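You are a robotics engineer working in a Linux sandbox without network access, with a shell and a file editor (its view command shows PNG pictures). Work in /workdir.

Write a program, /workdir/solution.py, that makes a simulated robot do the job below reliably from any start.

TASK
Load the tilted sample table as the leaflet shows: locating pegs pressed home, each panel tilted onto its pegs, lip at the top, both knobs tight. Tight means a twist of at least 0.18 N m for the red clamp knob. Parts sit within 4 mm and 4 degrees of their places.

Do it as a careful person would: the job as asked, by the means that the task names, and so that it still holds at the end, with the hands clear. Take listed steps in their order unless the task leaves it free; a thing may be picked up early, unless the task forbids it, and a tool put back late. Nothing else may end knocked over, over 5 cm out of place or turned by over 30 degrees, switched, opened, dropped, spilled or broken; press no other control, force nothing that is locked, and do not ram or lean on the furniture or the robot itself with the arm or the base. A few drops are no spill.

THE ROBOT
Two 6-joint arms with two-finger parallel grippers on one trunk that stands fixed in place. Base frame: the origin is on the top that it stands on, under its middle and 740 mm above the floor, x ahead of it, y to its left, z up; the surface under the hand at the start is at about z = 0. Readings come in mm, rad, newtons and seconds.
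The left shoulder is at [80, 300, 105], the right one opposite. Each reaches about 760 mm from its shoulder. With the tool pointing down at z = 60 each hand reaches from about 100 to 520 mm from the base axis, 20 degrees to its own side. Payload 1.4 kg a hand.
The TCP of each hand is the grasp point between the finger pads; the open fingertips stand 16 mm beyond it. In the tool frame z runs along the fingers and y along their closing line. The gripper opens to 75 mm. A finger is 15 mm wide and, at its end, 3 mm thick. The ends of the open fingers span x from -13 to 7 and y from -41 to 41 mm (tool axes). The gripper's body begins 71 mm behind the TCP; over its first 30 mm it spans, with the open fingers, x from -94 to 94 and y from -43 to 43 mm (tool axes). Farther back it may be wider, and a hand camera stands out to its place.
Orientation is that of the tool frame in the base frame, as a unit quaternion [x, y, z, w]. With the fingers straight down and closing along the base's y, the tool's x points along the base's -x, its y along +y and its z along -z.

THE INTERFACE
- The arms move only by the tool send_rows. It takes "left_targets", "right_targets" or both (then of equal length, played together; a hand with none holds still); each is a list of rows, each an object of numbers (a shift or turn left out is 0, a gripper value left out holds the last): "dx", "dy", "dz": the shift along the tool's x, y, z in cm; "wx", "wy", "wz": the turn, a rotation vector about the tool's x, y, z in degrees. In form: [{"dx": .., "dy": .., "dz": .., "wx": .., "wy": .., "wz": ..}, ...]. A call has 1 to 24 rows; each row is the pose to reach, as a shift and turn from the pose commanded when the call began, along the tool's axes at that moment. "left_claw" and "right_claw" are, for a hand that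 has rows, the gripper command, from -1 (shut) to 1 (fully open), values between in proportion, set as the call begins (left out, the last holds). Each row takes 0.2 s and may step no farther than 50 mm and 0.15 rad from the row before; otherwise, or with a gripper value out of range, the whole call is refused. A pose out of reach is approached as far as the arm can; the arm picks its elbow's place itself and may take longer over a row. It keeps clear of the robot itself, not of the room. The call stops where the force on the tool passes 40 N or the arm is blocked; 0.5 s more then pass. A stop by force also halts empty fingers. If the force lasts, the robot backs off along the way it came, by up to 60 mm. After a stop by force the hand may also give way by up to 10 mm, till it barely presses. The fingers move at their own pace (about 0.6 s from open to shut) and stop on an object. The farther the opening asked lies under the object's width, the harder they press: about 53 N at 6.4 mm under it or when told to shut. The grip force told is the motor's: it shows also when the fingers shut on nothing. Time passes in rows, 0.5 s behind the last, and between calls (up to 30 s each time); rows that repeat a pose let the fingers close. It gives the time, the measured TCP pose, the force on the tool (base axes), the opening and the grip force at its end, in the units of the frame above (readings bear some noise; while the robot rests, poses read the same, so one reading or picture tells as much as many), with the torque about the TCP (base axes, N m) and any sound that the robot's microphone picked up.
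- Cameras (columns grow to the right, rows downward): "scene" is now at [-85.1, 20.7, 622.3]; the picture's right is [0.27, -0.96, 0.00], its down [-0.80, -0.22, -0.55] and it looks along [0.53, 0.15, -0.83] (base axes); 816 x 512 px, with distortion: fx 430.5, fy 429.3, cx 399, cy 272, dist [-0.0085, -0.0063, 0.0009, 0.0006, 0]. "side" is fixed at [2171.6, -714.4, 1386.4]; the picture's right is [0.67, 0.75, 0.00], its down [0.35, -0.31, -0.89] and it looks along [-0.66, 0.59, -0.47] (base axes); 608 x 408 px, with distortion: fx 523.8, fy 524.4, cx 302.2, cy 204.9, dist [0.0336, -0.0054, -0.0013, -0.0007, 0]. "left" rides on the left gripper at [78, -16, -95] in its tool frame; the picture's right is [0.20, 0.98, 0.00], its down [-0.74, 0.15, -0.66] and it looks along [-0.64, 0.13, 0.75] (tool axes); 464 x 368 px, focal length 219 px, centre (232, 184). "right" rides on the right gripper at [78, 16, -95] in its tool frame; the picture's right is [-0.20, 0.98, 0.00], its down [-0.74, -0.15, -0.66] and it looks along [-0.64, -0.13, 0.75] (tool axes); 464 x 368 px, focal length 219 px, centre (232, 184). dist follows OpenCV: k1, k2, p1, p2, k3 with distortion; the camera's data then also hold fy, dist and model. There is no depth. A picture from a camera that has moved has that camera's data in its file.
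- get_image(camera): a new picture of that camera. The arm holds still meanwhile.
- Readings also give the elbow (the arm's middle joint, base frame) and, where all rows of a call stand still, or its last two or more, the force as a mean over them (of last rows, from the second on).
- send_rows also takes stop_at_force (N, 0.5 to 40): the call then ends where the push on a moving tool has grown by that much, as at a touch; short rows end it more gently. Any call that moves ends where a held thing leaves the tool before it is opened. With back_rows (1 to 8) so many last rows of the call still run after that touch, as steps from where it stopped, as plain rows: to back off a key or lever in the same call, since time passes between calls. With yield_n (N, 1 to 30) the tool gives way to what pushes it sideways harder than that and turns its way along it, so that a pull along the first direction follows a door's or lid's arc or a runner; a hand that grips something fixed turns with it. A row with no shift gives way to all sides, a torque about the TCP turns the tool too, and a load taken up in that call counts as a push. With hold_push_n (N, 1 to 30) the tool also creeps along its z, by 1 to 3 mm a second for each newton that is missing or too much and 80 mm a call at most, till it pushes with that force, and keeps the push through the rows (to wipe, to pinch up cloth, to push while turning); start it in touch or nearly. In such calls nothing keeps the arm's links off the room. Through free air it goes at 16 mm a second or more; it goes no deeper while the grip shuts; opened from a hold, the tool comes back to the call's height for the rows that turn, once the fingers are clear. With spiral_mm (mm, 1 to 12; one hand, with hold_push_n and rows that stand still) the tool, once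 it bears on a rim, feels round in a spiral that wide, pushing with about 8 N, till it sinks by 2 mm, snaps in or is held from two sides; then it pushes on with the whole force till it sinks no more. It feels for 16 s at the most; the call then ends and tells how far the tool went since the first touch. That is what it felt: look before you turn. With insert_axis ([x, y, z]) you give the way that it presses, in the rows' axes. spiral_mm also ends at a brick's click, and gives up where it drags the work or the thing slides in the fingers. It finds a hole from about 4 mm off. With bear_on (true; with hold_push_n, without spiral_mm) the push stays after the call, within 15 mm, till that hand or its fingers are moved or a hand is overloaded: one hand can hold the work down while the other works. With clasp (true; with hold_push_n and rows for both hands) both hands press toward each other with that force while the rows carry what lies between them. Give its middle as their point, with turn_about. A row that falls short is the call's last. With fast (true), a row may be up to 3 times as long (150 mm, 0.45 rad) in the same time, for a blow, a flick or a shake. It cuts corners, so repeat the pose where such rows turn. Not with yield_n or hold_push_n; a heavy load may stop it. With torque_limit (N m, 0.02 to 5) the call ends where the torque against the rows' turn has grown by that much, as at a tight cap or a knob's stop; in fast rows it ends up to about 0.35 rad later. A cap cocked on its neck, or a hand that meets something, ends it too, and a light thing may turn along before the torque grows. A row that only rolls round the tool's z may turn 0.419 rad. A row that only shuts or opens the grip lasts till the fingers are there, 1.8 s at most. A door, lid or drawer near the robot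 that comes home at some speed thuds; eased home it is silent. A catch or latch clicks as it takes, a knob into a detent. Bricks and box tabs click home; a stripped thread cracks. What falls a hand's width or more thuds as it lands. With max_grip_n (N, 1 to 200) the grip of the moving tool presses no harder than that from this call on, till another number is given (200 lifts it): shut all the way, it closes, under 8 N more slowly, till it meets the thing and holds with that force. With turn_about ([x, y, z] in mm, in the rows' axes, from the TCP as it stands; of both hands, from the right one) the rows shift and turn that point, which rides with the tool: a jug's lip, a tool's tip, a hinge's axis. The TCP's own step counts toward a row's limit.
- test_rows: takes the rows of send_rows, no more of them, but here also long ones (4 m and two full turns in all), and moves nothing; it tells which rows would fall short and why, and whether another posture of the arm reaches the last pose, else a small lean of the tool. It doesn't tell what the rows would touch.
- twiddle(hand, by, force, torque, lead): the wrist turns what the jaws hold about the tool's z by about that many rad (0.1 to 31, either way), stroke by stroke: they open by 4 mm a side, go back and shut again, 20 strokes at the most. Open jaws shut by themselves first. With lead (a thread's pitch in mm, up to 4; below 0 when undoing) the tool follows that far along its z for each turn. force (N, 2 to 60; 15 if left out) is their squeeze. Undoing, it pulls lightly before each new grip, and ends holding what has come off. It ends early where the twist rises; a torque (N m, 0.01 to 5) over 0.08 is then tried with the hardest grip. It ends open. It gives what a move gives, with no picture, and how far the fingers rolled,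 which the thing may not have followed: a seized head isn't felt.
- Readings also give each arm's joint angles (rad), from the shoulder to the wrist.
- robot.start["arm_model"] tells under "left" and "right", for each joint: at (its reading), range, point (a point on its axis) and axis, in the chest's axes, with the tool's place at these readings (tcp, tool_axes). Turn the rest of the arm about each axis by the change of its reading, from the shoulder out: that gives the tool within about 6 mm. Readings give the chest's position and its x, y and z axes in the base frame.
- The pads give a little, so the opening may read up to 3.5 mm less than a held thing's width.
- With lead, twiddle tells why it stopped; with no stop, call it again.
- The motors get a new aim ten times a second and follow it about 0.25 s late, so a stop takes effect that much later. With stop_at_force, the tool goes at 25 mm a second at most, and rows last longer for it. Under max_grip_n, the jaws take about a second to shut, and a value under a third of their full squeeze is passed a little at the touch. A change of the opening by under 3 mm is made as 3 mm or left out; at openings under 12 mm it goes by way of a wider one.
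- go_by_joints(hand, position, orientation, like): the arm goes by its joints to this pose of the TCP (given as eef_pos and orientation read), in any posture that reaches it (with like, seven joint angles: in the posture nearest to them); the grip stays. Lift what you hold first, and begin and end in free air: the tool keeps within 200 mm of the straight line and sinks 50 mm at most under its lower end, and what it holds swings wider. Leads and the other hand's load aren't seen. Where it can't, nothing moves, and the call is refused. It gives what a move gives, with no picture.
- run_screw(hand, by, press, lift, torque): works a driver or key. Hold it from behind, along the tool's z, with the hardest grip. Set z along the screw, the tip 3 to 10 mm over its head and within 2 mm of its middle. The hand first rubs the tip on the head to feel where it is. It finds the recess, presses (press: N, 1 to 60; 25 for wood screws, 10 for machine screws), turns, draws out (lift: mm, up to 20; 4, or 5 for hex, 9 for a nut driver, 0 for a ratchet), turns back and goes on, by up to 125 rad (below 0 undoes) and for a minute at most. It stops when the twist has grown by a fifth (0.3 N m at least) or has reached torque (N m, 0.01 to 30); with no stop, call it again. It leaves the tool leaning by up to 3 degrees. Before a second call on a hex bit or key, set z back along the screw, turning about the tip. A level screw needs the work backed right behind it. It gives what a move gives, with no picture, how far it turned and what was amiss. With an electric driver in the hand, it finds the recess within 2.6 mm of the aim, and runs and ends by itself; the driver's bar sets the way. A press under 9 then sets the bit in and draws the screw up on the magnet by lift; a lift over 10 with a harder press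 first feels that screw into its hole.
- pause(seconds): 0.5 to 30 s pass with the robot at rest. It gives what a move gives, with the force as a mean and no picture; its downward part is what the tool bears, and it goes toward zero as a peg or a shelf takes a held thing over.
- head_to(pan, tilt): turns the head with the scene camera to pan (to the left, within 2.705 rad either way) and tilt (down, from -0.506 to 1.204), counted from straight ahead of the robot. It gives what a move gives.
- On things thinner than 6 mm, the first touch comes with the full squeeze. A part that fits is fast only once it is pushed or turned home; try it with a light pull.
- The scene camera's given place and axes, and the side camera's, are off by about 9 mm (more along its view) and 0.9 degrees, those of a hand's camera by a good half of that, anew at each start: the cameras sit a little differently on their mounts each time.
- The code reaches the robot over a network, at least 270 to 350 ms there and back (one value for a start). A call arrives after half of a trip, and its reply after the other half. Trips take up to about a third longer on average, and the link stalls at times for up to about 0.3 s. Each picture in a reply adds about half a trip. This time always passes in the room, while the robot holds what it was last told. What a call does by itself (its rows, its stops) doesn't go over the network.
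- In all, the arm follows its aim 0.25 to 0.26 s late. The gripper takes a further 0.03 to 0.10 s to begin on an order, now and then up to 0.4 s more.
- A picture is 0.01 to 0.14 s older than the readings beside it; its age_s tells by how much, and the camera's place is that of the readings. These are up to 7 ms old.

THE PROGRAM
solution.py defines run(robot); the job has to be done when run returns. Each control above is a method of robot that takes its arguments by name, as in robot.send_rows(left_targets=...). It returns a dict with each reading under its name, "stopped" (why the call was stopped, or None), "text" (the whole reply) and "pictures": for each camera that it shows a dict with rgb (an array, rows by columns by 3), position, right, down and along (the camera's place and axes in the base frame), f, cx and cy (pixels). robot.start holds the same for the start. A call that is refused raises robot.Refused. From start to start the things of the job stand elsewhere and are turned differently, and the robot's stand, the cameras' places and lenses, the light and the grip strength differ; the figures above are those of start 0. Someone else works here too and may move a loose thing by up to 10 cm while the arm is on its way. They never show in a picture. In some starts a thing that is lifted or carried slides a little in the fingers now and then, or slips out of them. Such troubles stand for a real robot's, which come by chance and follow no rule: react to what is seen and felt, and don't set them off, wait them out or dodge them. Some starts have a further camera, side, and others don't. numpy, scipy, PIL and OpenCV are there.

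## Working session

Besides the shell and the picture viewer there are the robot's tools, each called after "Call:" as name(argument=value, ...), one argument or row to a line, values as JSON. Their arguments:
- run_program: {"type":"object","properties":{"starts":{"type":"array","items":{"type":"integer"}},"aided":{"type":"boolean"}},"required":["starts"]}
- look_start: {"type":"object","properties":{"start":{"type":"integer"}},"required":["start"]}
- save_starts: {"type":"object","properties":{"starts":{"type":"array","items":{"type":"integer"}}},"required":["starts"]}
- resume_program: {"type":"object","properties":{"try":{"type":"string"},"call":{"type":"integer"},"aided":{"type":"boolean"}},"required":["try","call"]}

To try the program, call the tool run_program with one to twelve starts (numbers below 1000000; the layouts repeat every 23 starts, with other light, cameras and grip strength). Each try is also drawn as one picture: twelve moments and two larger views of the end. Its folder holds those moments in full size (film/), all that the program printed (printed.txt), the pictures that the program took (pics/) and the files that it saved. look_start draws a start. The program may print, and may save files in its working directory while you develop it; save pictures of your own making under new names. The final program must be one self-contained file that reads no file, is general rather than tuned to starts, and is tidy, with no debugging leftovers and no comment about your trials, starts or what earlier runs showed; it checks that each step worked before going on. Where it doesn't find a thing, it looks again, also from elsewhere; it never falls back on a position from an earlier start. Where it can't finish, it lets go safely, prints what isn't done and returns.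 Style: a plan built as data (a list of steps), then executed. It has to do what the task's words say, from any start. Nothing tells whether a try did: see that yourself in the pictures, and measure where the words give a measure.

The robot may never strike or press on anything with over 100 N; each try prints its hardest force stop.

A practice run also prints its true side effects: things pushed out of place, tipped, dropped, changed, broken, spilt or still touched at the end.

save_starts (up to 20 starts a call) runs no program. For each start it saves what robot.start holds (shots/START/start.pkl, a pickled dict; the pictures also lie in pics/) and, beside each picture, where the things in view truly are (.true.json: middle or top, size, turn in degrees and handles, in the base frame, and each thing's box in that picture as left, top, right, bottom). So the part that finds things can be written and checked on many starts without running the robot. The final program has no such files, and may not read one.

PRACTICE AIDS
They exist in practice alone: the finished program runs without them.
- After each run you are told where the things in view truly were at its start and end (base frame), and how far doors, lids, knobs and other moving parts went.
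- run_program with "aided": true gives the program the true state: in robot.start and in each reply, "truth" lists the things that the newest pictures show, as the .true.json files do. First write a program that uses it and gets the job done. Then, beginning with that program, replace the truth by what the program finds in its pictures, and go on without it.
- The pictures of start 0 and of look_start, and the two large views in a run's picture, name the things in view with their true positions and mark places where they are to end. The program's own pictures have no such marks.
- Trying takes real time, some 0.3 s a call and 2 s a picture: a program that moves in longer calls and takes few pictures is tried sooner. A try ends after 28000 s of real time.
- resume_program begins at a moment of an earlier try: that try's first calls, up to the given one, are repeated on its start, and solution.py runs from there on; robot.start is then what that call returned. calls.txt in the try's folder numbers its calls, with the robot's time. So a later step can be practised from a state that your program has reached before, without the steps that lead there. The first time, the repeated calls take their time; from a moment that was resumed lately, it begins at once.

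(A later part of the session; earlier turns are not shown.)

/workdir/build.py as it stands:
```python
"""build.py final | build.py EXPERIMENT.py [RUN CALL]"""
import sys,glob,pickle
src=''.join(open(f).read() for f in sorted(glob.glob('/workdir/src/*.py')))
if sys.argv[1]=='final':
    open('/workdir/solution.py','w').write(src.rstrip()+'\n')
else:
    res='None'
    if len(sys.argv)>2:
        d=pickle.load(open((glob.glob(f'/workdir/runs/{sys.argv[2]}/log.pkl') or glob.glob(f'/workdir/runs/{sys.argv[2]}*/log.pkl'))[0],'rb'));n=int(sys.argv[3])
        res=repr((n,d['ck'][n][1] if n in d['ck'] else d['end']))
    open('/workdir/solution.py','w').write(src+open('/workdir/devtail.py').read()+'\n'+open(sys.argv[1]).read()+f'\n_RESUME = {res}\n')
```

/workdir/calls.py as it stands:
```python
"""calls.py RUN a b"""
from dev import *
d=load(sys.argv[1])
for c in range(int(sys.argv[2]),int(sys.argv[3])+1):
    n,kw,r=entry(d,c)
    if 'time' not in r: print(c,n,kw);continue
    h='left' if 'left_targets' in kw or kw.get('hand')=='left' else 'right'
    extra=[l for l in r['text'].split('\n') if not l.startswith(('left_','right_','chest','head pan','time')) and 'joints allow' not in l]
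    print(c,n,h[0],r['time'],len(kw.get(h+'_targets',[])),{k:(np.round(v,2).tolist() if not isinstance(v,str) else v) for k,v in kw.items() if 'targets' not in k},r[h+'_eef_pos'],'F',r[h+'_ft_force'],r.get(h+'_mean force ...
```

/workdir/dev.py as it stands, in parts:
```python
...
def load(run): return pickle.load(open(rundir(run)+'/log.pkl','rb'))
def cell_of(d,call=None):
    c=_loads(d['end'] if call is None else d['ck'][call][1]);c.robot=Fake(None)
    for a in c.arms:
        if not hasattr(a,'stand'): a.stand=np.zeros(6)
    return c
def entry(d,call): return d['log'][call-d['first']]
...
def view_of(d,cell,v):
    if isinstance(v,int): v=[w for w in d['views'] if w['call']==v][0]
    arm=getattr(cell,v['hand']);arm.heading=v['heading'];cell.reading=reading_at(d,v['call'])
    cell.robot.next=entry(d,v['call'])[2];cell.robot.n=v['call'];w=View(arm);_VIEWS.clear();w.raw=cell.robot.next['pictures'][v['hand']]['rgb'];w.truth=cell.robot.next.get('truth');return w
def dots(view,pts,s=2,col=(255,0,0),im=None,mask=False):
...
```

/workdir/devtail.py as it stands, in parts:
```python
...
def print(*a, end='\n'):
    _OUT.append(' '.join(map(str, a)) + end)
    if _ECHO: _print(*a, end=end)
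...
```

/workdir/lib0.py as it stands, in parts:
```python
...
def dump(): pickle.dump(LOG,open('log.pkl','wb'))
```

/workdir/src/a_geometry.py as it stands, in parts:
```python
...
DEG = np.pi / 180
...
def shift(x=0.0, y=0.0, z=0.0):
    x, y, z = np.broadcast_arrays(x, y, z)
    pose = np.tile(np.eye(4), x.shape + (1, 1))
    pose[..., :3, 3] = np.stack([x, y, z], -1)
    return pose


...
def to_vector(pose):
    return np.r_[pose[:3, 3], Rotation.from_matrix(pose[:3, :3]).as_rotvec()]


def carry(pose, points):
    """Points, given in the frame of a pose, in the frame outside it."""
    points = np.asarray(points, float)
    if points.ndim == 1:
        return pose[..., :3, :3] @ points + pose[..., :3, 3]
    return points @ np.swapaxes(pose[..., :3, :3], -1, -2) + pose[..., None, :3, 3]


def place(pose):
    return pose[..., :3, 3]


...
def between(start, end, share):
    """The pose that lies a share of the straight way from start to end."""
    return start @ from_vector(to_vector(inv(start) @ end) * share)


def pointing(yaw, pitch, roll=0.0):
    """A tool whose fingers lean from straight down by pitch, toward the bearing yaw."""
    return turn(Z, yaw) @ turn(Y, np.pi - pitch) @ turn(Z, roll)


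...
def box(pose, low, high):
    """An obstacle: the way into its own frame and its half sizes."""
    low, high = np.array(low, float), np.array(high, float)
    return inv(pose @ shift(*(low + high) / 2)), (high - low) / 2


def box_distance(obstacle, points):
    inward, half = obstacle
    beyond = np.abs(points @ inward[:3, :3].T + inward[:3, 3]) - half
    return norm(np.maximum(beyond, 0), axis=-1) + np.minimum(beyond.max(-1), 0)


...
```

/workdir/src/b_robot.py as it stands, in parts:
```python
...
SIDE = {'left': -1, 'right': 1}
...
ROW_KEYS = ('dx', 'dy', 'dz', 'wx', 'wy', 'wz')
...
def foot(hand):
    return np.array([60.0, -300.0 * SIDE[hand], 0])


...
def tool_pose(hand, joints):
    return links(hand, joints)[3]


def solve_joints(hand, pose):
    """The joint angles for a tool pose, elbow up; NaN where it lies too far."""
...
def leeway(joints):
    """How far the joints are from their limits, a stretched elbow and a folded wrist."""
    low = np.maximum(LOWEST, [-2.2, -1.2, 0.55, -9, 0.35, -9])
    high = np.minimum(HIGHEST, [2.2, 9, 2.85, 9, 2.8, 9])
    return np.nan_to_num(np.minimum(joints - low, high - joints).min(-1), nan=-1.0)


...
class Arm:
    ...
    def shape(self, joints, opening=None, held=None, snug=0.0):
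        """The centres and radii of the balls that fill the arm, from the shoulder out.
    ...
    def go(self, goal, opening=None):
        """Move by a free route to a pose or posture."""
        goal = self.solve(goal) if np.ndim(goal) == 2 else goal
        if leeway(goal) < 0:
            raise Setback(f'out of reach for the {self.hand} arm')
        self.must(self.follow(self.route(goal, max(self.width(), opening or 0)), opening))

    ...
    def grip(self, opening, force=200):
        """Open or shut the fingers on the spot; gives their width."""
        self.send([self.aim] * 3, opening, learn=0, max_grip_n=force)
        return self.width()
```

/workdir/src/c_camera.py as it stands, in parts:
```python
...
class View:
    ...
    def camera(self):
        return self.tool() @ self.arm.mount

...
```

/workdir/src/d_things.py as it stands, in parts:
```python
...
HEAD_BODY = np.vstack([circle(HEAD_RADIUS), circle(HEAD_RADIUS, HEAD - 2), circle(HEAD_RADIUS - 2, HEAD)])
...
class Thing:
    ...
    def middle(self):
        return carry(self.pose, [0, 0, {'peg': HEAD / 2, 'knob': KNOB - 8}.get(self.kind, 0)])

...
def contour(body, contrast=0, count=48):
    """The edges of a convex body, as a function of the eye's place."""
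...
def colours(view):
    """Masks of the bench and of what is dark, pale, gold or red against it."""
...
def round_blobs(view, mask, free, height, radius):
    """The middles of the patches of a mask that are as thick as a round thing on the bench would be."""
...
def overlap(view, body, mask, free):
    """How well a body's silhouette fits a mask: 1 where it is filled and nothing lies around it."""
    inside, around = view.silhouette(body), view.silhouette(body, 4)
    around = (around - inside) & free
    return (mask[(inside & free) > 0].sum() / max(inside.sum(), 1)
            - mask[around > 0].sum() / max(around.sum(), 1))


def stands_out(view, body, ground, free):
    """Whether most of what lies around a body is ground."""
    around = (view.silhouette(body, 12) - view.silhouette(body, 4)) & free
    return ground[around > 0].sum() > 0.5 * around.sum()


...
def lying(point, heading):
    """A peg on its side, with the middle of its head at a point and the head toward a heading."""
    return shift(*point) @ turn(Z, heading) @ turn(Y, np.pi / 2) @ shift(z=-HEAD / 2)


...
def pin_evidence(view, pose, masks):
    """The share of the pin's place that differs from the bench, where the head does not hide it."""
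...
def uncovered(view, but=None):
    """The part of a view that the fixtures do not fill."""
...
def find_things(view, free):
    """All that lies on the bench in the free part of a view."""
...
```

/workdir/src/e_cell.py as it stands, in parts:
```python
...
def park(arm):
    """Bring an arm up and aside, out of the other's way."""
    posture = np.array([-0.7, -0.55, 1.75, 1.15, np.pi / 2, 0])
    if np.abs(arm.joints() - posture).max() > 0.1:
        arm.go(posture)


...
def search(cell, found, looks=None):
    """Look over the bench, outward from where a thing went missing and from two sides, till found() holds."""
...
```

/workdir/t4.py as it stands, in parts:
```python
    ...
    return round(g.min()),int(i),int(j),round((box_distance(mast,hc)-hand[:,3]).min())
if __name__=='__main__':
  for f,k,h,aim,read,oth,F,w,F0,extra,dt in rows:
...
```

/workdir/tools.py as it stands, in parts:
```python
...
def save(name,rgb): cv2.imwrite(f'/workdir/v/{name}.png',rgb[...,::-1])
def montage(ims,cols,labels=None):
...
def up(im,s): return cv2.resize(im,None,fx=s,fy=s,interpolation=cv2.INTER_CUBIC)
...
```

```bash
cd /workdir && cat > exp/probe.py <<'E'
def experiment(cell):
    out = []
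    rng = np.random.default_rng(1)
    def gap(arm, q):
        c, r = arm.shape(np.atleast_2d(q))
        c, r = c[:, 5:], r[5:]
        own = np.minimum(*[norm(c - (foot(h) + [0, 0, 70]), axis=-1) - 55 - r for h in SIDE])
        mast = box_distance(box(np.eye(4), [-170, -75, 0], [10, 75, 800]), c) - r
        return np.minimum(own, mast).min(-1)
    for arm in cell.arms: park(arm)
    for arm, opening, count in ((cell.right, 75, 150), (cell.right, 26, 70), (cell.left, 75, 110)):
        arm.go(np.array([0.3, 0, 1.7, 1.2, np.pi / 2, 0]), opening); arm.grip(opening)
        n = 0
        while n < count:
            s = SIDE[arm.hand]
            kind = rng.integers(4)
            if kind < 2:
                b = rng.uniform(-1.8, 1.8); d = np.array([np.cos(b), np.sin(b), 0]); end = foot(arm.hand) + 60 * d
            elif kind == 2:
                b = rng.uniform(-1.3, 1.3); d = np.array([np.cos(b), np.sin(b), 0]); end = np.array([-10, 0, 0]) + 30 * d
            else:
                b = s * rng.uniform(0, 1.3); d = np.array([np.cos(b), -np.sin(b), 0]); end = foot(arm.hand) * [1, -1, 1] + 60 * d
            z = rng.choice([20, 20, 40, 75, 120])
            R = pointing(rng.uniform(-np.pi, np.pi), rng.uniform(0, 0.7) * (rng.random() < 0.6), rng.uniform(-np.pi, np.pi))
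            poses = shift(*(end + [0, 0, z] + np.linspace(170, 0, 23)[:, None] * d).T) @ R
            q = solve_joints(arm.hand, poses)
            ok = np.cumprod(leeway(q) > 0.02) > 0
            if ok.sum() < 5: continue
            g = gap(arm, q[ok])
            if g[0] < 55 or g[-1] > 5: continue
            poses = np.vstack([(shift(z=90) @ poses[0])[None], poses[ok]])
            steps = np.array([to_vector(p) for p in inv(tool_pose(arm.hand, arm.aim)) @ poses])
            rows = [dict(zip(ROW_KEYS, step.tolist())) for step in steps / [10, 10, 10, DEG, DEG, DEG]]
            try: text = cell.robot.test_rows(**{f'{arm.hand}_targets': rows})['text']
            except cell.robot.Refused as e: text = 'refused ' + str(e)
            out.append((arm.hand, opening, kind, poses, text)); n += 1
        park(arm)
    _pk.dump(out, open('probe.pkl', 'wb'))
    print('done', out[0][-1])
E
python3 build.py exp/probe.py
```

```text
(no output)
```

Call:
run_program(
  starts=[1],
)

```text
start 1: the program ran to its end; ended at 135 s after 341 calls; force stops 0; side effects: none; picture: runs/042_start1/film.png
truly, at the start (base frame, mm): silver sample panel middle [268.0, 372.0, 41.0], turned -64.0 degrees; gold sample panel middle [469.0, 472.0, 41.0], turned -113.0 degrees; black sample panel middle [541.0, -136.0, 41.0], turned -57.0 degrees; white locating peg middle [241.0, -29.0, 10.0], turned 76.0 degrees; white locating peg middle [296.0, 51.0, 10.0], turned 31.0 degrees; white locating peg middle [300.0, -148.0, 25.0], turned -98.0 degrees; white locating peg middle [353.0, -156.0, 25.0], turned -98.0 degrees; white locating peg middle [172.0, -238.0, 10.0], turned 126.0 degrees; white locating peg middle [346.0, -207.0, 25.0], turned -98.0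 degrees; red clamp knob middle [405.0, -318.0, 13.0], turned -68.0 degrees; red clamp knob middle [538.0, -287.0, 13.0], turned 30.0 degrees; peg block middle [327.0, -152.0, 10.0], turned -98.0 degrees; panel rest middle [268.0, 372.0, 15.0], turned -64.0 degrees; panel rest middle [541.0, -136.0, 15.0], turned -57.0 degrees; panel rest middle [469.0, 472.0, 15.0], turned -113.0 degrees; batch tag carton middle [750.0, -485.0, 45.0], turned -101.0 degrees
truly, at the end (base frame, mm): silver sample panel middle [268.0, 372.0, 41.0], turned -64.0 degrees; gold sample panel middle [469.0, 472.0, 41.0], turned -113.0 degrees; black sample panel middle [541.0, -136.0, 41.0], turned -57.0 degrees; white locating peg middle [241.0, -29.0, 10.0], turned 76.0 degrees; white locating peg middle [296.0, 51.0, 10.0], turned 31.0 degrees; white locating peg middle [300.0, -148.0, 25.0], turned -98.0 degrees; white locating peg middle [353.0, -156.0, 25.0], turned -98.0 degrees; white locating peg middle [172.0, -238.0, 10.0], turned 126.0 degrees; white locating peg middle [346.0, -207.0, 25.0], turned -98.0 degrees; red clamp knob middle [405.0, -318.0, 13.0], turned -68.0 degrees; red clamp knob middle [538.0, -287.0, 13.0], turned 30.0 degrees; panel rest middle [268.0, 372.0, 15.0], turned -64.0 degrees; panel rest middle [469.0, 472.0, 15.0], turned -113.0 degrees; peg block middle [327.0, -152.0, 10.0], turned -98.0 degrees
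done right hand would fall short: row 16, 17, 18, 19, 20, 21, 22, 23, 24 (row 16: the arm would meet the robot's body; short by 9.0 mm and 0.0 rad; no clear posture reaches the last pose from here)

calls 341 pictures 0 cpu 1.7
```

```bash
cd /workdir && export OMP_NUM_THREADS=1 && cat > t6.py <<'E'
from dev import *
import re,collections
P=pickle.load(open('runs/042_start1/probe.pkl','rb'))
print(collections.Counter(re.sub(r'[\d.]+','#',re.findall(r'\((.*?);',t)[0]) if '(' in t else t[:60] for *_,t in P))
B=[]
for h,w,kind,poses,t in P:
    m=re.search(r'\(row (\d+): the arm would meet the robot.s body; short by ([\d.]+) mm',t)
    if not m: continue
    k=int(m.group(1))-1
    if k<2: continue
    s=float(m.group(2));step=norm(place(poses[k]-poses[k-1]))
    B.append((h,w,kind,between(poses[k],poses[k-1],min(s/step,1)),s))
print(len(B))
if __name__=='__main__':
  c=cell_of(load('41_1'))
  for kind in ((0,1),(2,),(3,)):
    o=[]
    for h,w,kd,pose,s in B:
        if kd not in kind: continue
        arm=getattr(c,h);arm.stand=np.zeros(6);cen,r=arm.shape(solve_joints(h,pose),opening=w)
        if kd==2: g=box_distance(box(np.eye(4), [-170, -75, 0], [10, 75, 800]),cen)-r;rel=cen
        else: rel=cen-foot(h)*[1,-1 if kd==3 else 1,1];g=np.minimum(norm(rel-[0,0,45],axis=-1),norm(rel-[0,0,105],axis=-1))-55-r;g[:10]=99
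        i=g.argmin();o.append((round(g[i]),h[0],w,int(i)-13,rel[i].round().astype(int).tolist(),round(r[i]),s))
    o.sort();print(kind,len(o))
    for x in o[::max(1,len(o)//35)]: print('  ',x)
E
python3 t6.py
```

```text
Counter({"row #: the arm would meet the robot's body": 260, 'row #: joint # at its end (# is at the shoulder)': 57, 'every row is in reach': 5, 'row #: the arm would meet the other arm': 4, 'row #: joint #, # at its end (# is at the shoulder)': 4})
260
(0, 1) 210
   (-8, 'l', 75, 20, [22, -63, 124], 22, 7.0)
   (-5, 'l', 75, 20, [-26, -67, 112], 22, 6.0)
   (-3, 'r', 75, 20, [-44, 59, 102], 22, 4.0)
   (-2, 'r', 75, 20, [-30, 57, 145], 22, 4.0)
   (0, 'l', 75, 20, [56, -49, 125], 22, 7.0)
   (1, 'l', 75, 20, [24, -63, 145], 22, 6.0)
   (2, 'r', 75, 20, [66, 37, 125], 22, 6.0)
   (4, 'l', 75, 20, [14, 78, 120], 22, 9.0)
   (4, 'r', 26, 15, [68, 1, 102], 9, 4.0)
   (5, 'l', 75, 20, [63, 49, 125], 22, 6.0)
   (6, 'r', 26, 0, [80, 18, 100], 21, 5.0)
   (7, 'l', 75, 20, [27, 69, 145], 22, 7.0)
   (8, 'l', 75, 20, [52, 60, 134], 22, 5.0)
   (9, 'r', 26, 5, [63, -56, 99], 21, 8.0)
   (10, 'r', 26, 10, [62, 30, 132], 9, 10.0)
   (11, 'r', 26, 20, [57, -53, 145], 22, 5.0)
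   (12, 'r', 26, 2, [85, -8, 84], 21, 8.0)
   (13, 'l', 75, 20, [72, 38, 143], 22, 3.0)
   (14, 'r', 75, 51, [73, 5, 116], 4, 4.0)
   (15, 'r', 26, 10, [72, -19, 132], 9, 5.0)
   (16, 'l', 75, 64, [69, 43, 111], 10, 8.0)
   (16, 'r', 75, 66, [80, 8, 33], 10, 3.0)
   (18, 'r', 75, 20, [93, -6, 125], 22, 7.0)
   (19, 'r', 75, 40, [80, -25, 56], 10, 4.0)
   (20, 'r', 75, 64, [73, 42, 95], 10, 8.0)
   (23, 'r', 75, 42, [68, -50, 72], 10, 5.0)
   (25, 'r', 26, 8, [21, -87, 99], 9, 6.0)
   (26, 'r', 75, 40, [84, 23, 73], 10, 8.0)
   (29, 'l', 75, 11, [92, 9, 97], 9, 9.0)
   (33, 'l', 75, 42, [56, 76, 76], 10, 9.0)
   (38, 'l', 75, 40, [45, -92, 56], 10, 9.0)
   (43, 'r', 75, 68, [24, 102, 74], 10, 9.0)
   (46, 'l', 75, 20, [43, 74, 193], 22, 4.0)
   (50, 'r', 75, 64, [11, -112, 69], 10, 4.0)
   (55, 'r', 75, 64, [-19, -118, 56], 10, 7.0)
(2,) 47
   (-45, 'r', 75, 11, [-34, -39, 164], 9, 7.0)
   (-39, 'l', 75, 20, [-7, 45, 149], 22, 6.0)
   (-37, 'r', 75, 20, [-5, -38, 125], 22, 8.0)
   (-32, 'l', 75, 20, [0, 58, 125], 22, 6.0)
   (-32, 'r', 26, 11, [-13, 33, 208], 9, 3.0)
   (-30, 'l', 75, 20, [2, 42, 138], 22, 8.0)
   (-30, 'r', 26, 19, [-18, -58, 185], 13, 4.0)
   (-30, 'r', 26, 20, [2, -7, 180], 22, 8.0)
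   (-30, 'r', 26, 20, [2, 54, 125], 22, 9.0)
   (-25, 'l', 75, 20, [7, -5, 167], 22, 8.0)
   (-25, 'r', 75, 20, [-4, 72, 125], 22, 4.0)
   (-23, 'l', 75, 20, [-15, 74, 102], 22, 9.0)
   (-23, 'r', 75, 20, [9, -29, 125], 22, 7.0)
   (-22, 'r', 75, 20, [10, -20, 130], 22, 10.0)
   (-21, 'r', 75, 20, [11, -9, 157], 22, 9.0)
   (-19, 'r', 75, 20, [-9, 78, 145], 22, 6.0)
   (-18, 'l', 75, 6, [1, -43, 155], 9, 9.0)
   (-18, 'r', 75, 20, [14, -21, 125], 22, 3.0)
   (-18, 'r', 75, 20, [14, 25, 125], 22, 4.0)
   (-12, 'r', 75, 20, [20, -78, 180], 22, 10.0)
   (-11, 'r', 26, 11, [8, 37, 84], 9, 8.0)
   (-11, 'r', 75, 3, [20, -71, 159], 21, 5.0)
   (-10, 'l', 75, 40, [10, 5, 161], 10, 4.0)
   (-10, 'r', 26, 20, [22, -19, 126], 22, 4.0)
   (-9, 'l', 75, 6, [10, 17, 132], 9, 3.0)
   (-9, 'r', 26, 20, [23, -11, 129], 22, 7.0)
   (-8, 'r', 26, 20, [9, -89, 113], 22, 6.0)
   (-6, 'r', 26, 20, [26, -59, 127], 22, 8.0)
   (-6, 'r', 75, 20, [25, -76, 116], 22, 8.0)
   (-3, 'r', 26, 6, [16, -30, 97], 9, 6.0)
   (3, 'r', 75, 11, [22, 52, 98], 9, 7.0)
   (3, 'r', 75, 20, [2, 100, 125], 22, 10.0)
   (4, 'r', 26, 20, [14, -101, 125], 22, 5.0)
   (5, 'l', 75, 20, [37, -46, 151], 22, 7.0)
   (5, 'r', 26, 11, [24, -46, 81], 9, 9.0)
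   (10, 'l', 75, 20, [35, -96, 156], 22, 9.0)
   (10, 'r', 75, 68, [30, 16, 121], 10, 5.0)
   (16, 'l', 75, 42, [36, -71, 56], 10, 7.0)
   (19, 'r', 26, 11, [38, 4, 78], 9, 3.0)
   (20, 'l', 75, 20, [43, 101, 125], 22, 8.0)
   (20, 'r', 75, 11, [39, -24, 77], 9, 8.0)
   (24, 'r', 75, 20, [52, -93, 144], 22, 5.0)
   (28, 'r', 75, 68, [48, -32, 76], 10, 8.0)
   (30, 'l', 75, 6, [49, 17, 97], 9, 6.0)
   (37, 'r', 75, 68, [57, 42, 76], 10, 5.0)
   (38, 'l', 75, 40, [58, 6, 61], 10, 4.0)
   (43, 'l', 75, 21, [54, 13, 39], 2, 8.0)
(3,) 3
   (21, 'r', 26, 15, [43, -69, 81], 9, 3.0)
   (27, 'l', 75, 6, [38, 78, 77], 9, 5.0)
   (36, 'l', 75, 68, [52, 86, 58], 10, 10.0)
```

```bash
cd /workdir && export OMP_NUM_THREADS=1 && cat > t7.py <<'E'
from t6 import *
from scipy.optimize import minimize
c=cell_of(load('41_1'));D=[]
for h,w,kd,pose,s in B:
    arm=getattr(c,h);arm.stand=np.zeros(6);cen,r=arm.shape(solve_joints(h,pose),opening=w)
    D.append((h,kd,cen,r))
def own(p,h,kd,cen,r):
    rel=(cen-foot(h)*[1,-1 if kd==3 else 1,1])[10:];r2=r[10:]
    g1=(box_distance(box(np.eye(4),[-p[0],-p[1],-50],[p[0],p[1],p[2]]),rel)-r2).min()
    g2=(box_distance(box(np.eye(4),[-p[3],-p[4],-50],[p[5],p[4],p[6]]),rel)-r2).min()
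    g3=(norm(cen[10:,None]-cen[:5],axis=-1)-r2[:,None]-p[7]).min() if kd!=3 else 99
    return g1,g2,g3
def loss(p):
    g=np.array([min(own(p,*x)) for x in D if x[1]!=2])-10
    return np.where(g>0,6*g,-g).mean()+0.001*np.abs(p).sum()
p=minimize(loss,[40,100,15,45,45,55,100,55],method='Powell',options=dict(maxfev=900)).x
g=np.array([own(p,*x) for x in D if x[1]!=2]);print(p.round(),np.percentile(g.min(1),[0,5,25,50,75,90,97,100]),np.bincount(g.argmin(1)))
def mast(p,h,kd,cen,r):
    return (box_distance(box(np.eye(4),[-170,-p[1],-50],[p[0],p[1],p[2]]),cen[5:])-r[5:]).min(),(box_distance(box(np.eye(4),[-170,-p[4],-50],[p[3],p[4],800]),cen[5:])-r[5:]).min()
def loss(p):
    g=np.array([min(mast(p,*x)) for x in D if x[1]==2])-10
    return np.where(g>0,6*g,-g).mean()+0.001*np.abs(p).sum()
p=minimize(loss,[30,75,60,0,50],method='Powell',options=dict(maxfev=900)).x
g=np.array([mast(p,*x) for x in D if x[1]==2]);print(p.round(),np.percentile(g.min(1),[0,5,25,50,75,90,97,100]),np.bincount(g.argmin(1)))
E
python3 t7.py; python3 calls.py 41_9 368 376 | cut -c1-250
```

```text
Counter({"row #: the arm would meet the robot's body": 260, 'row #: joint # at its end (# is at the shoulder)': 57, 'every row is in reach': 5, 'row #: the arm would meet the other arm': 4, 'row #: joint #, # at its end (# is at the shoulder)': 4})
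260
[ 60. 121.  14.   0.  31.  64.  75.  38.] [-14.94  -9.65  -0.56   3.99   9.42  10.17  16.03  33.83] [75 62 76]
[43. 43. 61. -9. 13.] [-11.2   -5.69  -1.92   4.17   9.01  10.    12.39  17.08] [33 14]
368 send_rows l 866.0 5 {'left_claw': -0.15} [114.3, -162.8, 53.5] F [0.4, 0.9, 0.5]  w 31.8 []
369 send_rows l 867.2 2 {} [111.3, -161.1, 46.4] F [0.2, 4.6, 0.0]  w 31.8 []
370 send_rows l 868.4 2 {} [111.2, -161.6, 47.1] F [-0.1, 3.9, -2.6]  w 31.8 []
371 send_rows l 870.1 4 {} [113.0, -167.5, 33.6] F [1.9, -6.8, 2.2]  w 31.8 []
372 send_rows l 871.3 2 {} [112.7, -166.7, 32.5] F [2.1, -0.7, 1.1]  w 31.8 ["left hand out of reach, approached as far as the arm can: row 2 (row 2: the arm would meet the robot's body; short by 5.0 mm and 0.017 rad)"]
373 send_rows l 872.5 2 {} [112.6, -166.6, 32.4] F [0.1, -1.0, 1.4]  w 31.8 []
374 send_rows l 873.7 2 {} [112.5, -166.6, 32.3] F [1.0, -0.9, 2.5]  w 31.8 []
375 send_rows l 875.3 3 {'max_grip_n': 200, 'left_claw': -1.0} [112.3, -166.7, 32.2] F [0.0, -1.1, 1.7] [0.45, -0.63, 1.6] w 18.4 []
376 send_rows l 877.0 4 {} [115.6, -165.6, 64.1] F [1.3, -8.1, -2.0]  w 18.4 []
```

```bash
cd /workdir && export OMP_NUM_THREADS=1 && grep -h "^\[" runs/041_start12/out.txt runs/041_start8/out.txt | cut -c1-500; grep "home call" runs/041_start12/out.txt runs/041_start8/out.txt;  python3 - <<'E'
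from dev import *
ims=[];lab=[]
for run,n in (('41_12',5),('41_8',7)):
    d=load(run);vs=d['views'][-n:] if run=='41_12' else [v for v in d['views'] if v['call']>max(d['ck'])][:n]
    ims+=[entry(d,v['call'])[2]['pictures'][v['hand']]['rgb'] for v in vs];lab+=[f"{run} {v['call']}{v['hand'][0]}" for v in vs]
save('a',montage(ims,4,lab))
E
```

```text
[386.97  49.48   0.  ] 628.0 [('peg', [303.0, -60.0, 10.0]), ('peg', [253.0, -98.0, 9.0]), ('sil', [260.0, 359.0, 33.0]), ('gol', [477.0, 335.0, 32.0]), ('blo', [227.0, -200.0, 20.0]), ('peg', [211.0, -256.0, 32.0]), ('peg', [263.0, -246.0, 32.0]), ('peg', [199.0, -207.0, 32.0]), ('peg', [379.0, -240.0, 10.0]), ('bla', [510.0, -269.0, 31.0]), ('kno', [442.0, -377.0, 19.0]), ('kno', [711.0, -395.0, 18.0])]
[388.31 100.09  -0.  ] 616.0 [('sil', [242.0, 285.0, 34.0]), ('gol', [475.0, 445.0, 33.0]), ('blo', [322.0, -219.0, 22.0]), ('peg', [139.0, -172.0, 10.0]), ('peg', [206.0, -208.0, 10.0]), ('peg', [192.0, -32.0, 10.0]), ('peg', [397.0, -170.0, 9.0]), ('peg', [388.0, -266.0, 10.0]), ('kno', [451.0, -339.0, 18.0]), ('kno', [547.0, -396.0, 18.0]), ('peg', [386.0, -319.0, 10.0]), ('bla', [604.0, -158.0, 29.0])]
runs/041_start12/out.txt:--- press peg 6 home call 65 t 134.8 real 223
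runs/041_start12/out.txt:--- press peg 5 home call 81 t 165.0 real 255
runs/041_start12/out.txt:--- press peg 4 home call 103 t 203.2 real 311
runs/041_start12/out.txt:--- press peg 3 home call 119 t 232.2 real 353
runs/041_start8/out.txt:--- press peg 6 home call 65 t 141.2 real 228
runs/041_start8/out.txt:--- press peg 5 home call 165 t 346.9 real 468
runs/041_start8/out.txt:--- press peg 4 home call 248 t 520.1 real 666
runs/041_start8/out.txt:--- press peg 3 home call 307 t 651.0 real 821
```

View /workdir/v/a.png

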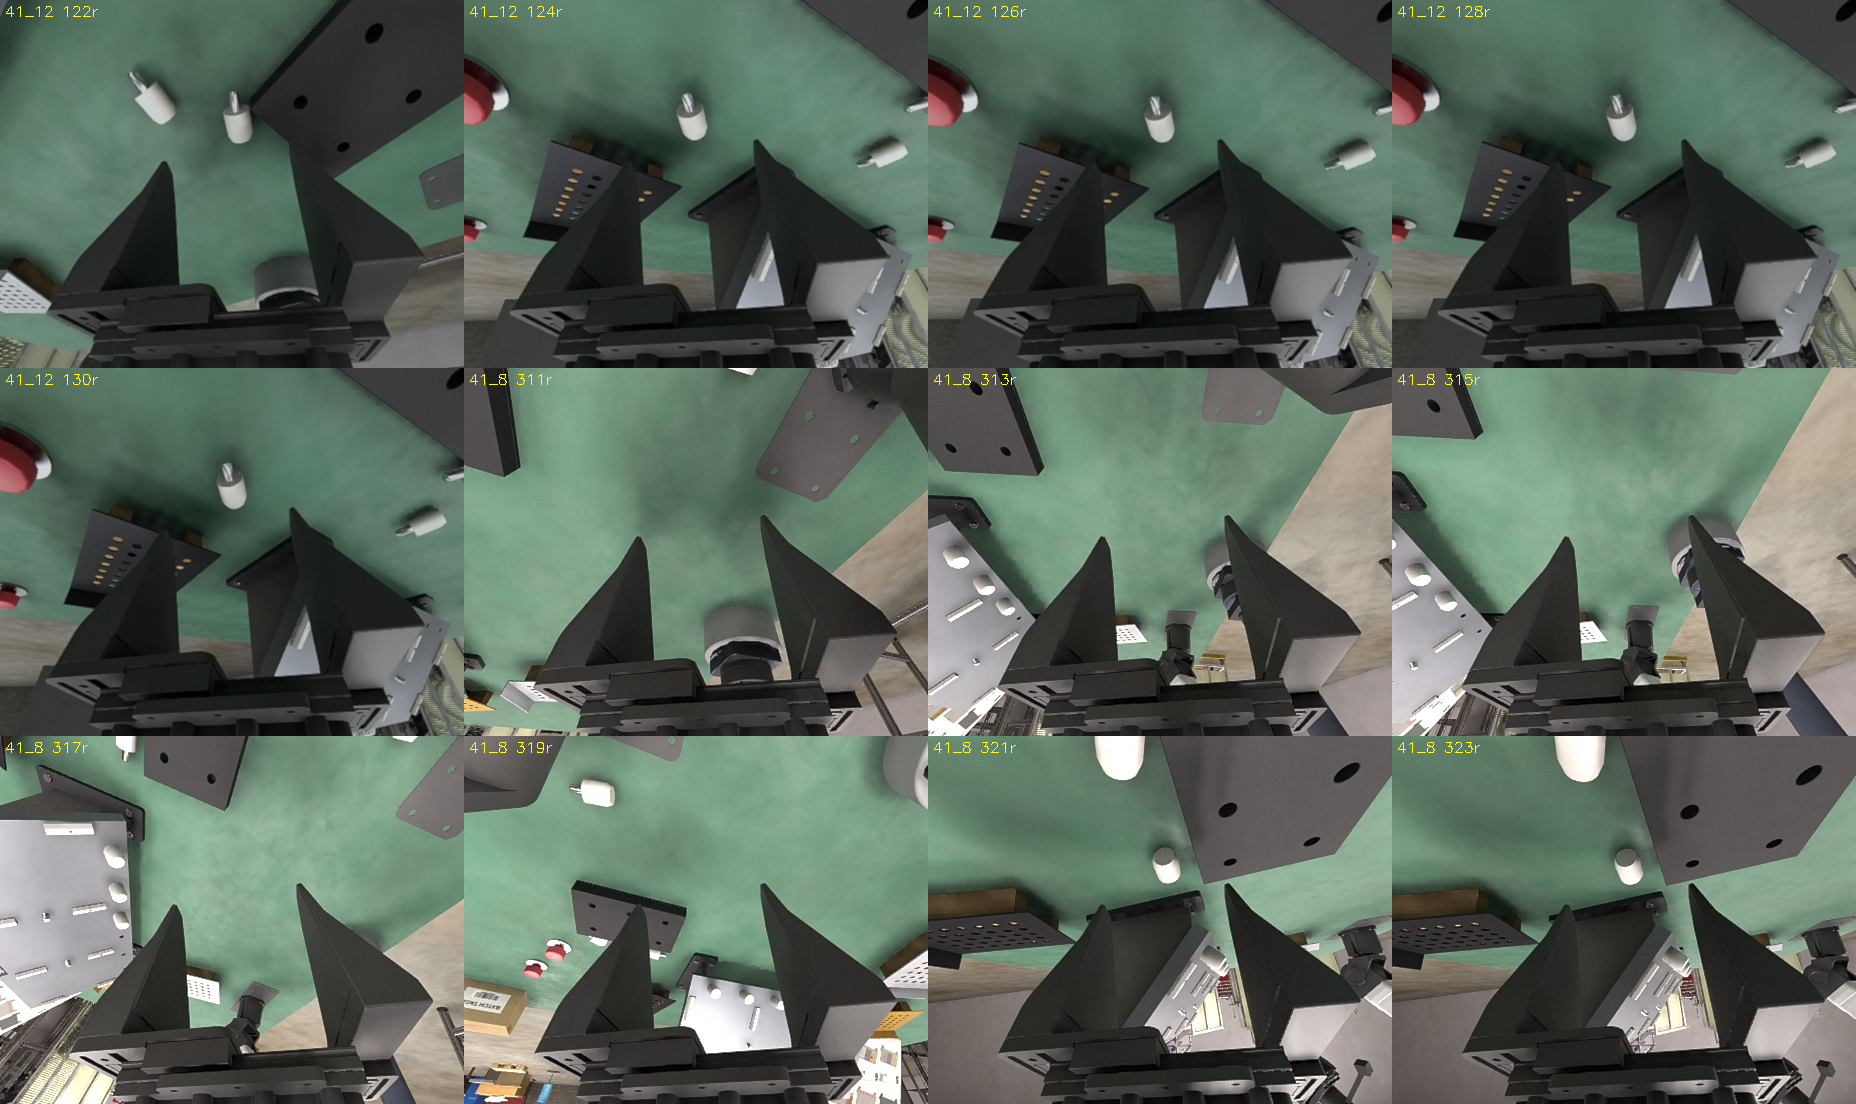

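```bash
cd /workdir && export OMP_NUM_THREADS=1 && cat > t8.py <<'E'
from dev import *
ims=[]
for run,call in (('41_12',124),('41_12',122),('41_8',321),('41_22',209)):
    d=load(run);c=cell_of(d);call=min(v['call'] for v in d['views'] if v['call']>=call);v=view_of(d,c,call);free=uncovered(v);masks=colours(v);pale=masks['silver'];redness=v.rgb[...,0]
    im=v.raw.copy();im[free==0]//=2;im[pale]=(im[pale]*[1,.6,1]).astype(np.uint8);im=up(im,2)
    for pixel,point in round_blobs(v,pale,free,10,10):
        poses = [lying(point, heading) for heading in np.arange(0, np.pi, 12 * DEG)]
        pose = max(poses, key=lambda each: overlap(v, carry(each, HEAD_BODY), pale, free))
        fits = [v.fit(contour(HEAD_BODY, -1), lying(point, np.arctan2(*pose[1::-1, Z]) + angle),[2, 20, 20, 0.3, 1e-3, 1e-3], image=redness, free=free) for angle in (0, np.pi)]
        for fit in fits:
            head=carry(fit.pose,HEAD_BODY)
            print(run,call,pixel,point.round(),fit.agreeing,round(overlap(v,head,pale,free),2),stands_out(v,head,masks['bench'],free),round(pin_evidence(v,fit.pose,masks),2))
        im=dots(v,carry(fit.pose,contour(HEAD_BODY)(place(inv(fit.pose)@v.camera())).points),im=im)
    print([ (t.kind,t.middle().round()) for t in find_things(v,free)])
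    ims.append(im[:400])
save('a',montage(ims,2))
E
python3 t8.py
```

```text
41_12 124 [230. 127.] [ 385. -237.   10.] 14 0.62 True 0.31
41_12 124 [230. 127.] [ 385. -237.   10.] 14 0.57 True 0.08
41_12 124 [427. 155.] [304. -50.  10.] 16 0.64 True 0.59
41_12 124 [427. 155.] [304. -50.  10.] 17 0.61 True 0.05
[]
41_12 122 [153. 102.] [306. -60.  10.] 37 0.76 True 0.21
41_12 122 [153. 102.] [306. -60.  10.] 42 0.8 True 0.74
41_12 122 [238. 126.] [252. -97.  10.] 41 0.68 True 0.7
41_12 122 [238. 126.] [252. -97.  10.] 41 0.68 True 0.19
[('silver', array([259., 359.,  28.])), ('peg', array([303., -60.,   9.])), ('peg', array([253., -98.,  10.]))]
41_8 321 [191.   0.] [ 388. -266.   10.] 17 0.95 True 0.3
41_8 321 [191.   0.] [ 388. -266.   10.] 17 0.92 True 0.09
41_8 321 [463.  96.] [ 229. -135.   10.] 0 0.38 False 0.3
41_8 321 [463.  96.] [ 229. -135.   10.] 0 0.34 False 0.3
41_8 321 [441.  98.] [ 246. -140.   10.] 5 0.36 False 0.3
41_8 321 [441.  98.] [ 246. -140.   10.] 4 0.35 False 0.36
41_8 321 [463. 143.] [173. -28.  10.] 0 0.3 True 0.3
41_8 321 [463. 143.] [173. -28.  10.] 0 0.25 True 0.3
41_8 321 [240. 137.] [ 399. -159.   10.] 17 0.63 True 0.06
41_8 321 [240. 137.] [ 399. -159.   10.] 11 0.55 True 0.46
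41_8 321 [412. 136.] [242. -80.  10.] 8 0.15 False 0.33
41_8 321 [412. 136.] [242. -80.  10.] 2 0.2 False 0.3
41_8 321 [346. 146.] [304. -91.  10.] 9 0.32 False 0.31
41_8 321 [346. 146.] [304. -91.  10.] 7 0.3 False 0.3
[('black', array([ 589., -154.,   30.]))]
41_22 210 [228. 115.] [ 106. -421.   10.] 45 0.83 True 0.71
41_22 210 [228. 115.] [ 106. -421.   10.] 40 0.84 True 0.3
41_22 210 [463. 255.] [ -42. -750.   10.] 13 0.56 True 0.29
41_22 210 [463. 255.] [ -42. -750.   10.] 13 0.55 True 0.3
[('peg', array([ 106., -421.,   12.]))]
```

View /workdir/v/a.png

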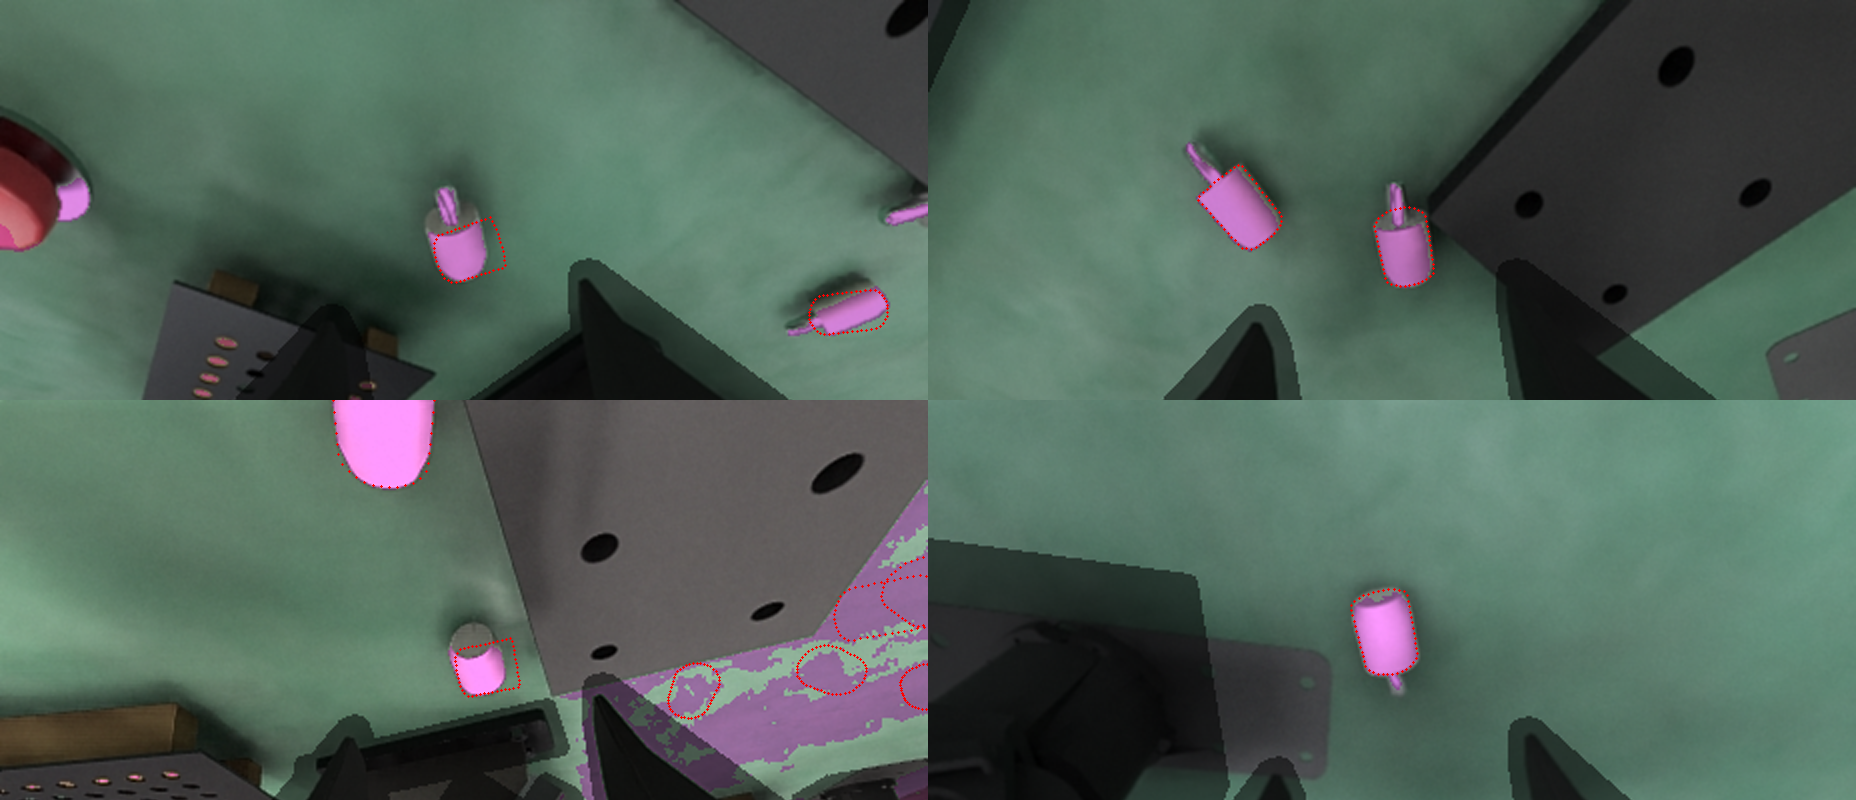

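```bash
cd /workdir && export OMP_NUM_THREADS=1 && grep -A14 "peg 6 home call" runs/041_start4/out.txt | cut -c1-1000; echo; grep -A6 "peg 6 home call" runs/041_start8/out.txt | cut -c1-800; echo;  grep -A6 "peg 2 home call" runs/041_start14/out.txt | cut -c1-400; grep -A3 "peg 1 home call" runs/041_start6/out.txt | cut -c1-400;  python3 - <<'E'
from dev import *
d=load('41_4');vs=[v for v in d['views'] if v['call']>max(d['ck'])][:16]
save('a',montage([entry(d,v['call'])[2]['pictures'][v['hand']]['rgb'] for v in vs],4,[f"{v['call']}{v['hand'][0]}" for v in vs]))
E
```

```text
--- press peg 6 home call 210 t 546.5 real 716
[384.13 175.04   0.13] 528.0 [('sil', [225.0, 391.0, 26.0]), ('blo', [308.0, -128.0, 14.0]), ('peg', [190.0, -211.0, 10.0]), ('bla', [567.0, -130.0, 11.0]), ('gol', [488.0, 408.0, 40.0]), ('kno', [363.0, -277.0, 18.0]), ('kno', [537.0, -249.0, 16.0]), ('peg', [409.0, -137.0, 10.0]), ('peg', [219.0, -116.0, 9.0]), ('peg', [330.0, -126.0, 32.0]), ('peg', [201.0, 31.0, 11.0]), ('peg', [303.0, 74.0, 10.0])]
SLIP? 3.59 held 4 0.13 [-11.2  -0.1  -7.9   0.   13.8   0. ] table 20 0.22 [-2.4 -4.2 -7.7] 0: -0.5 -1.7 18.9 > 19.0; 1: -1.2 0.8 19.4 > 19.0; 2: 0.1 -1.2 19.3 > 19.3; 3: 1.5 1.2 19.2 > 18.1; 4: -0.3 0.6 19.0 > 19.1; 5: 1.3 6.5 18.9 > 18.7; 6: -0.9 -1.6 19.0 > 19.1; 7: -2.3 -4.2 19.3 > 19.1; 8: -0.5 -0.9 19.3 > 19.2; 9: 3.4 -1.2 19.3 > 19.2; 10: 3.3 2.7 19.3 > 19.4; 11: 0.4 3.7 18.9 > 18.9; 12: -4.7 -2.1 18.9 > 17.8; 13: -4.1 -1.4 19.1 > 19.1; 14: -1.6 -2.7 19.0 > 18.3; 15: 3.8 0.9 19.1 > 19.5; SLIP? 2.29 held 4 0.36 [  8.6   0.1   2.5  -0.  -13.7  -0. ] table 21 0.24 [-1.8 -5.3 -5.9] 0: -1.9 -7.1 19.6 > 18.3; 1: -0.5 1.7 19.2 > 19.0; 2: -0.5 -0.4 19.1 > 18.8; 3: -0.6 2.4 18.6 > 19.0; 4: 0.4 -2.6 19.0 > 18.3; 5: 2.6 -3.8 19.3 > 19.6; 6: -2.5 4.5 18.3 >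 18.2; 7: 0.0 -2.8 19.0 > 17.9; 8: 2.0 -0.4 19.0 > 18.8; 9: 6.7 1.7 19.5 > 19.1; 10: 3.0 5.6 18.9 > 18.3; 11: -1.4 2.0 18.4 > 18.3; 12: -4.8 -1.5 19.0 > 18.7; 13: -3.2 -1.4 18.6 > 17.8; 14: -0.0 -4.7 19.0 > 19.2; 15: 3.5 1.5 18.7 > 18.9; 
put peg [297.   0.  10.]
SLIP? 1.5 held 1 0.03 [-0.6  0.   1.5 -0.  -0.  -0. ] handover 9 0.19 [-2.99 -2.42 -0.44]
Setback in "press peg 6 home": the peg does not show in the other hand.
put peg [151. -19.  12.]
Setback in "press peg 6 home": the peg is not where it was seen.
SLIP? 2.89 held 2 0.04 [-10.2  -0.    1.6  -0.  -14.   -0. ] handover 28 0.58 [-7.37  3.6  -2.54]
Setback in "press peg 6 home": the peg does not show in the other hand.
put peg [155. -29.  10.]
Setback in "press peg 6 home": the right hand cannot get at the peg.
NOT DONE press peg 6 home
setbacks: ['"press peg 6 home": peg 6 did not go home.', '"press peg 6 home": the peg does not show in the other hand.', '"press peg 6 home": the peg is not where it was seen.', '"press peg 6 home": the peg does not show in the other hand.', '"press peg 6 home": the right hand cannot get at the peg.'] NOT DONE

--- press peg 6 home call 65 t 141.2 real 228
[388.31 100.09  -0.  ] 616.0 [('sil', [242.0, 285.0, 34.0]), ('gol', [475.0, 445.0, 33.0]), ('blo', [322.0, -219.0, 22.0]), ('peg', [139.0, -172.0, 10.0]), ('peg', [206.0, -208.0, 10.0]), ('peg', [192.0, -32.0, 10.0]), ('peg', [397.0, -170.0, 9.0]), ('peg', [388.0, -266.0, 10.0]), ('kno', [451.0, -339.0, 18.0]), ('kno', [547.0, -396.0, 18.0]), ('peg', [386.0, -319.0, 10.0]), ('bla', [604.0, -158.0, 29.0])]
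held 29 0.88 [ 0.8 -1.   1.   0.   0.2 -0. ] handover 45 0.94 [-0.17  0.55 -0.54]
held 14 0.88 [ 0.3 -0.5 -0.9  0.  -0.1 -0. ] table 156 0.86 [ 3.4 -1.3  0.6] 0: 0.9 -0.5 8.7 > 8.1; 18 [ 1.5 -0.   6.9]  25 [ 2.7 -0.   6. ]  32 [3.1 0.5 4.5]  left [ 3.5 -0.   7.1]
held 13 0.87 [ 0.2 -0.2 -0.2  0.   0.  -0. ] table 149 0.85 [ 3.1 -1.4  0.5] 0: 1.3 -1.0 8.3 > 7.8; 18 [ 2.6 -1.   6.8]  25 [3.3 0.2 5.4]  32 [ 3.6 -0.2  4.8]  left [ 4.8 -2.   7.8]
Setback in "press peg 6 home": peg 6 did not go home.
put peg [289. -61.   8.]

--- press peg 2 home call 144 t 291.9 real 412
SLIP? 2.36 held 28 0.58 [-12.4  -0.    2.6   0.  -14.1   0. ] handover 20 0.42 [-1.39 -0.97 -0.28]
Setback in "press peg 2 home": the peg does not show in the other hand.
put peg [238. -28.   9.]
held 30 0.88 [-1.   0.1  1.   0.  -0.   0. ] handover 45 0.94 [ 1.29 -1.05 -2.16]
held 16 1.0 [ 0.7  0.3  1.4 -0.   0.2  0. ] table 177 0.89 [ 0.4 -0.3  0.2] 0: -1.5 -0.3 12.4 > 12.3; 1: -1.8 -0.8 12.1 > 12.3; 2: 0.5 -0.3 8.0 > 7.6; 18 [-0.   0.4  2.9]  25 [ 0.4  0.5 -1.7] snap left [ 0.7 -0.3 -1.3]
--- press peg 1 home call 202 t 423.9 real 566
--- press peg 1 home call 291 t 584.8 real 786
Setback in "press peg 1 home": the fingers missed the peg.
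Setback in "press peg 1 home": the peg is not where it was seen.
Setback in "press peg 1 home": no free spot for the peg.
```

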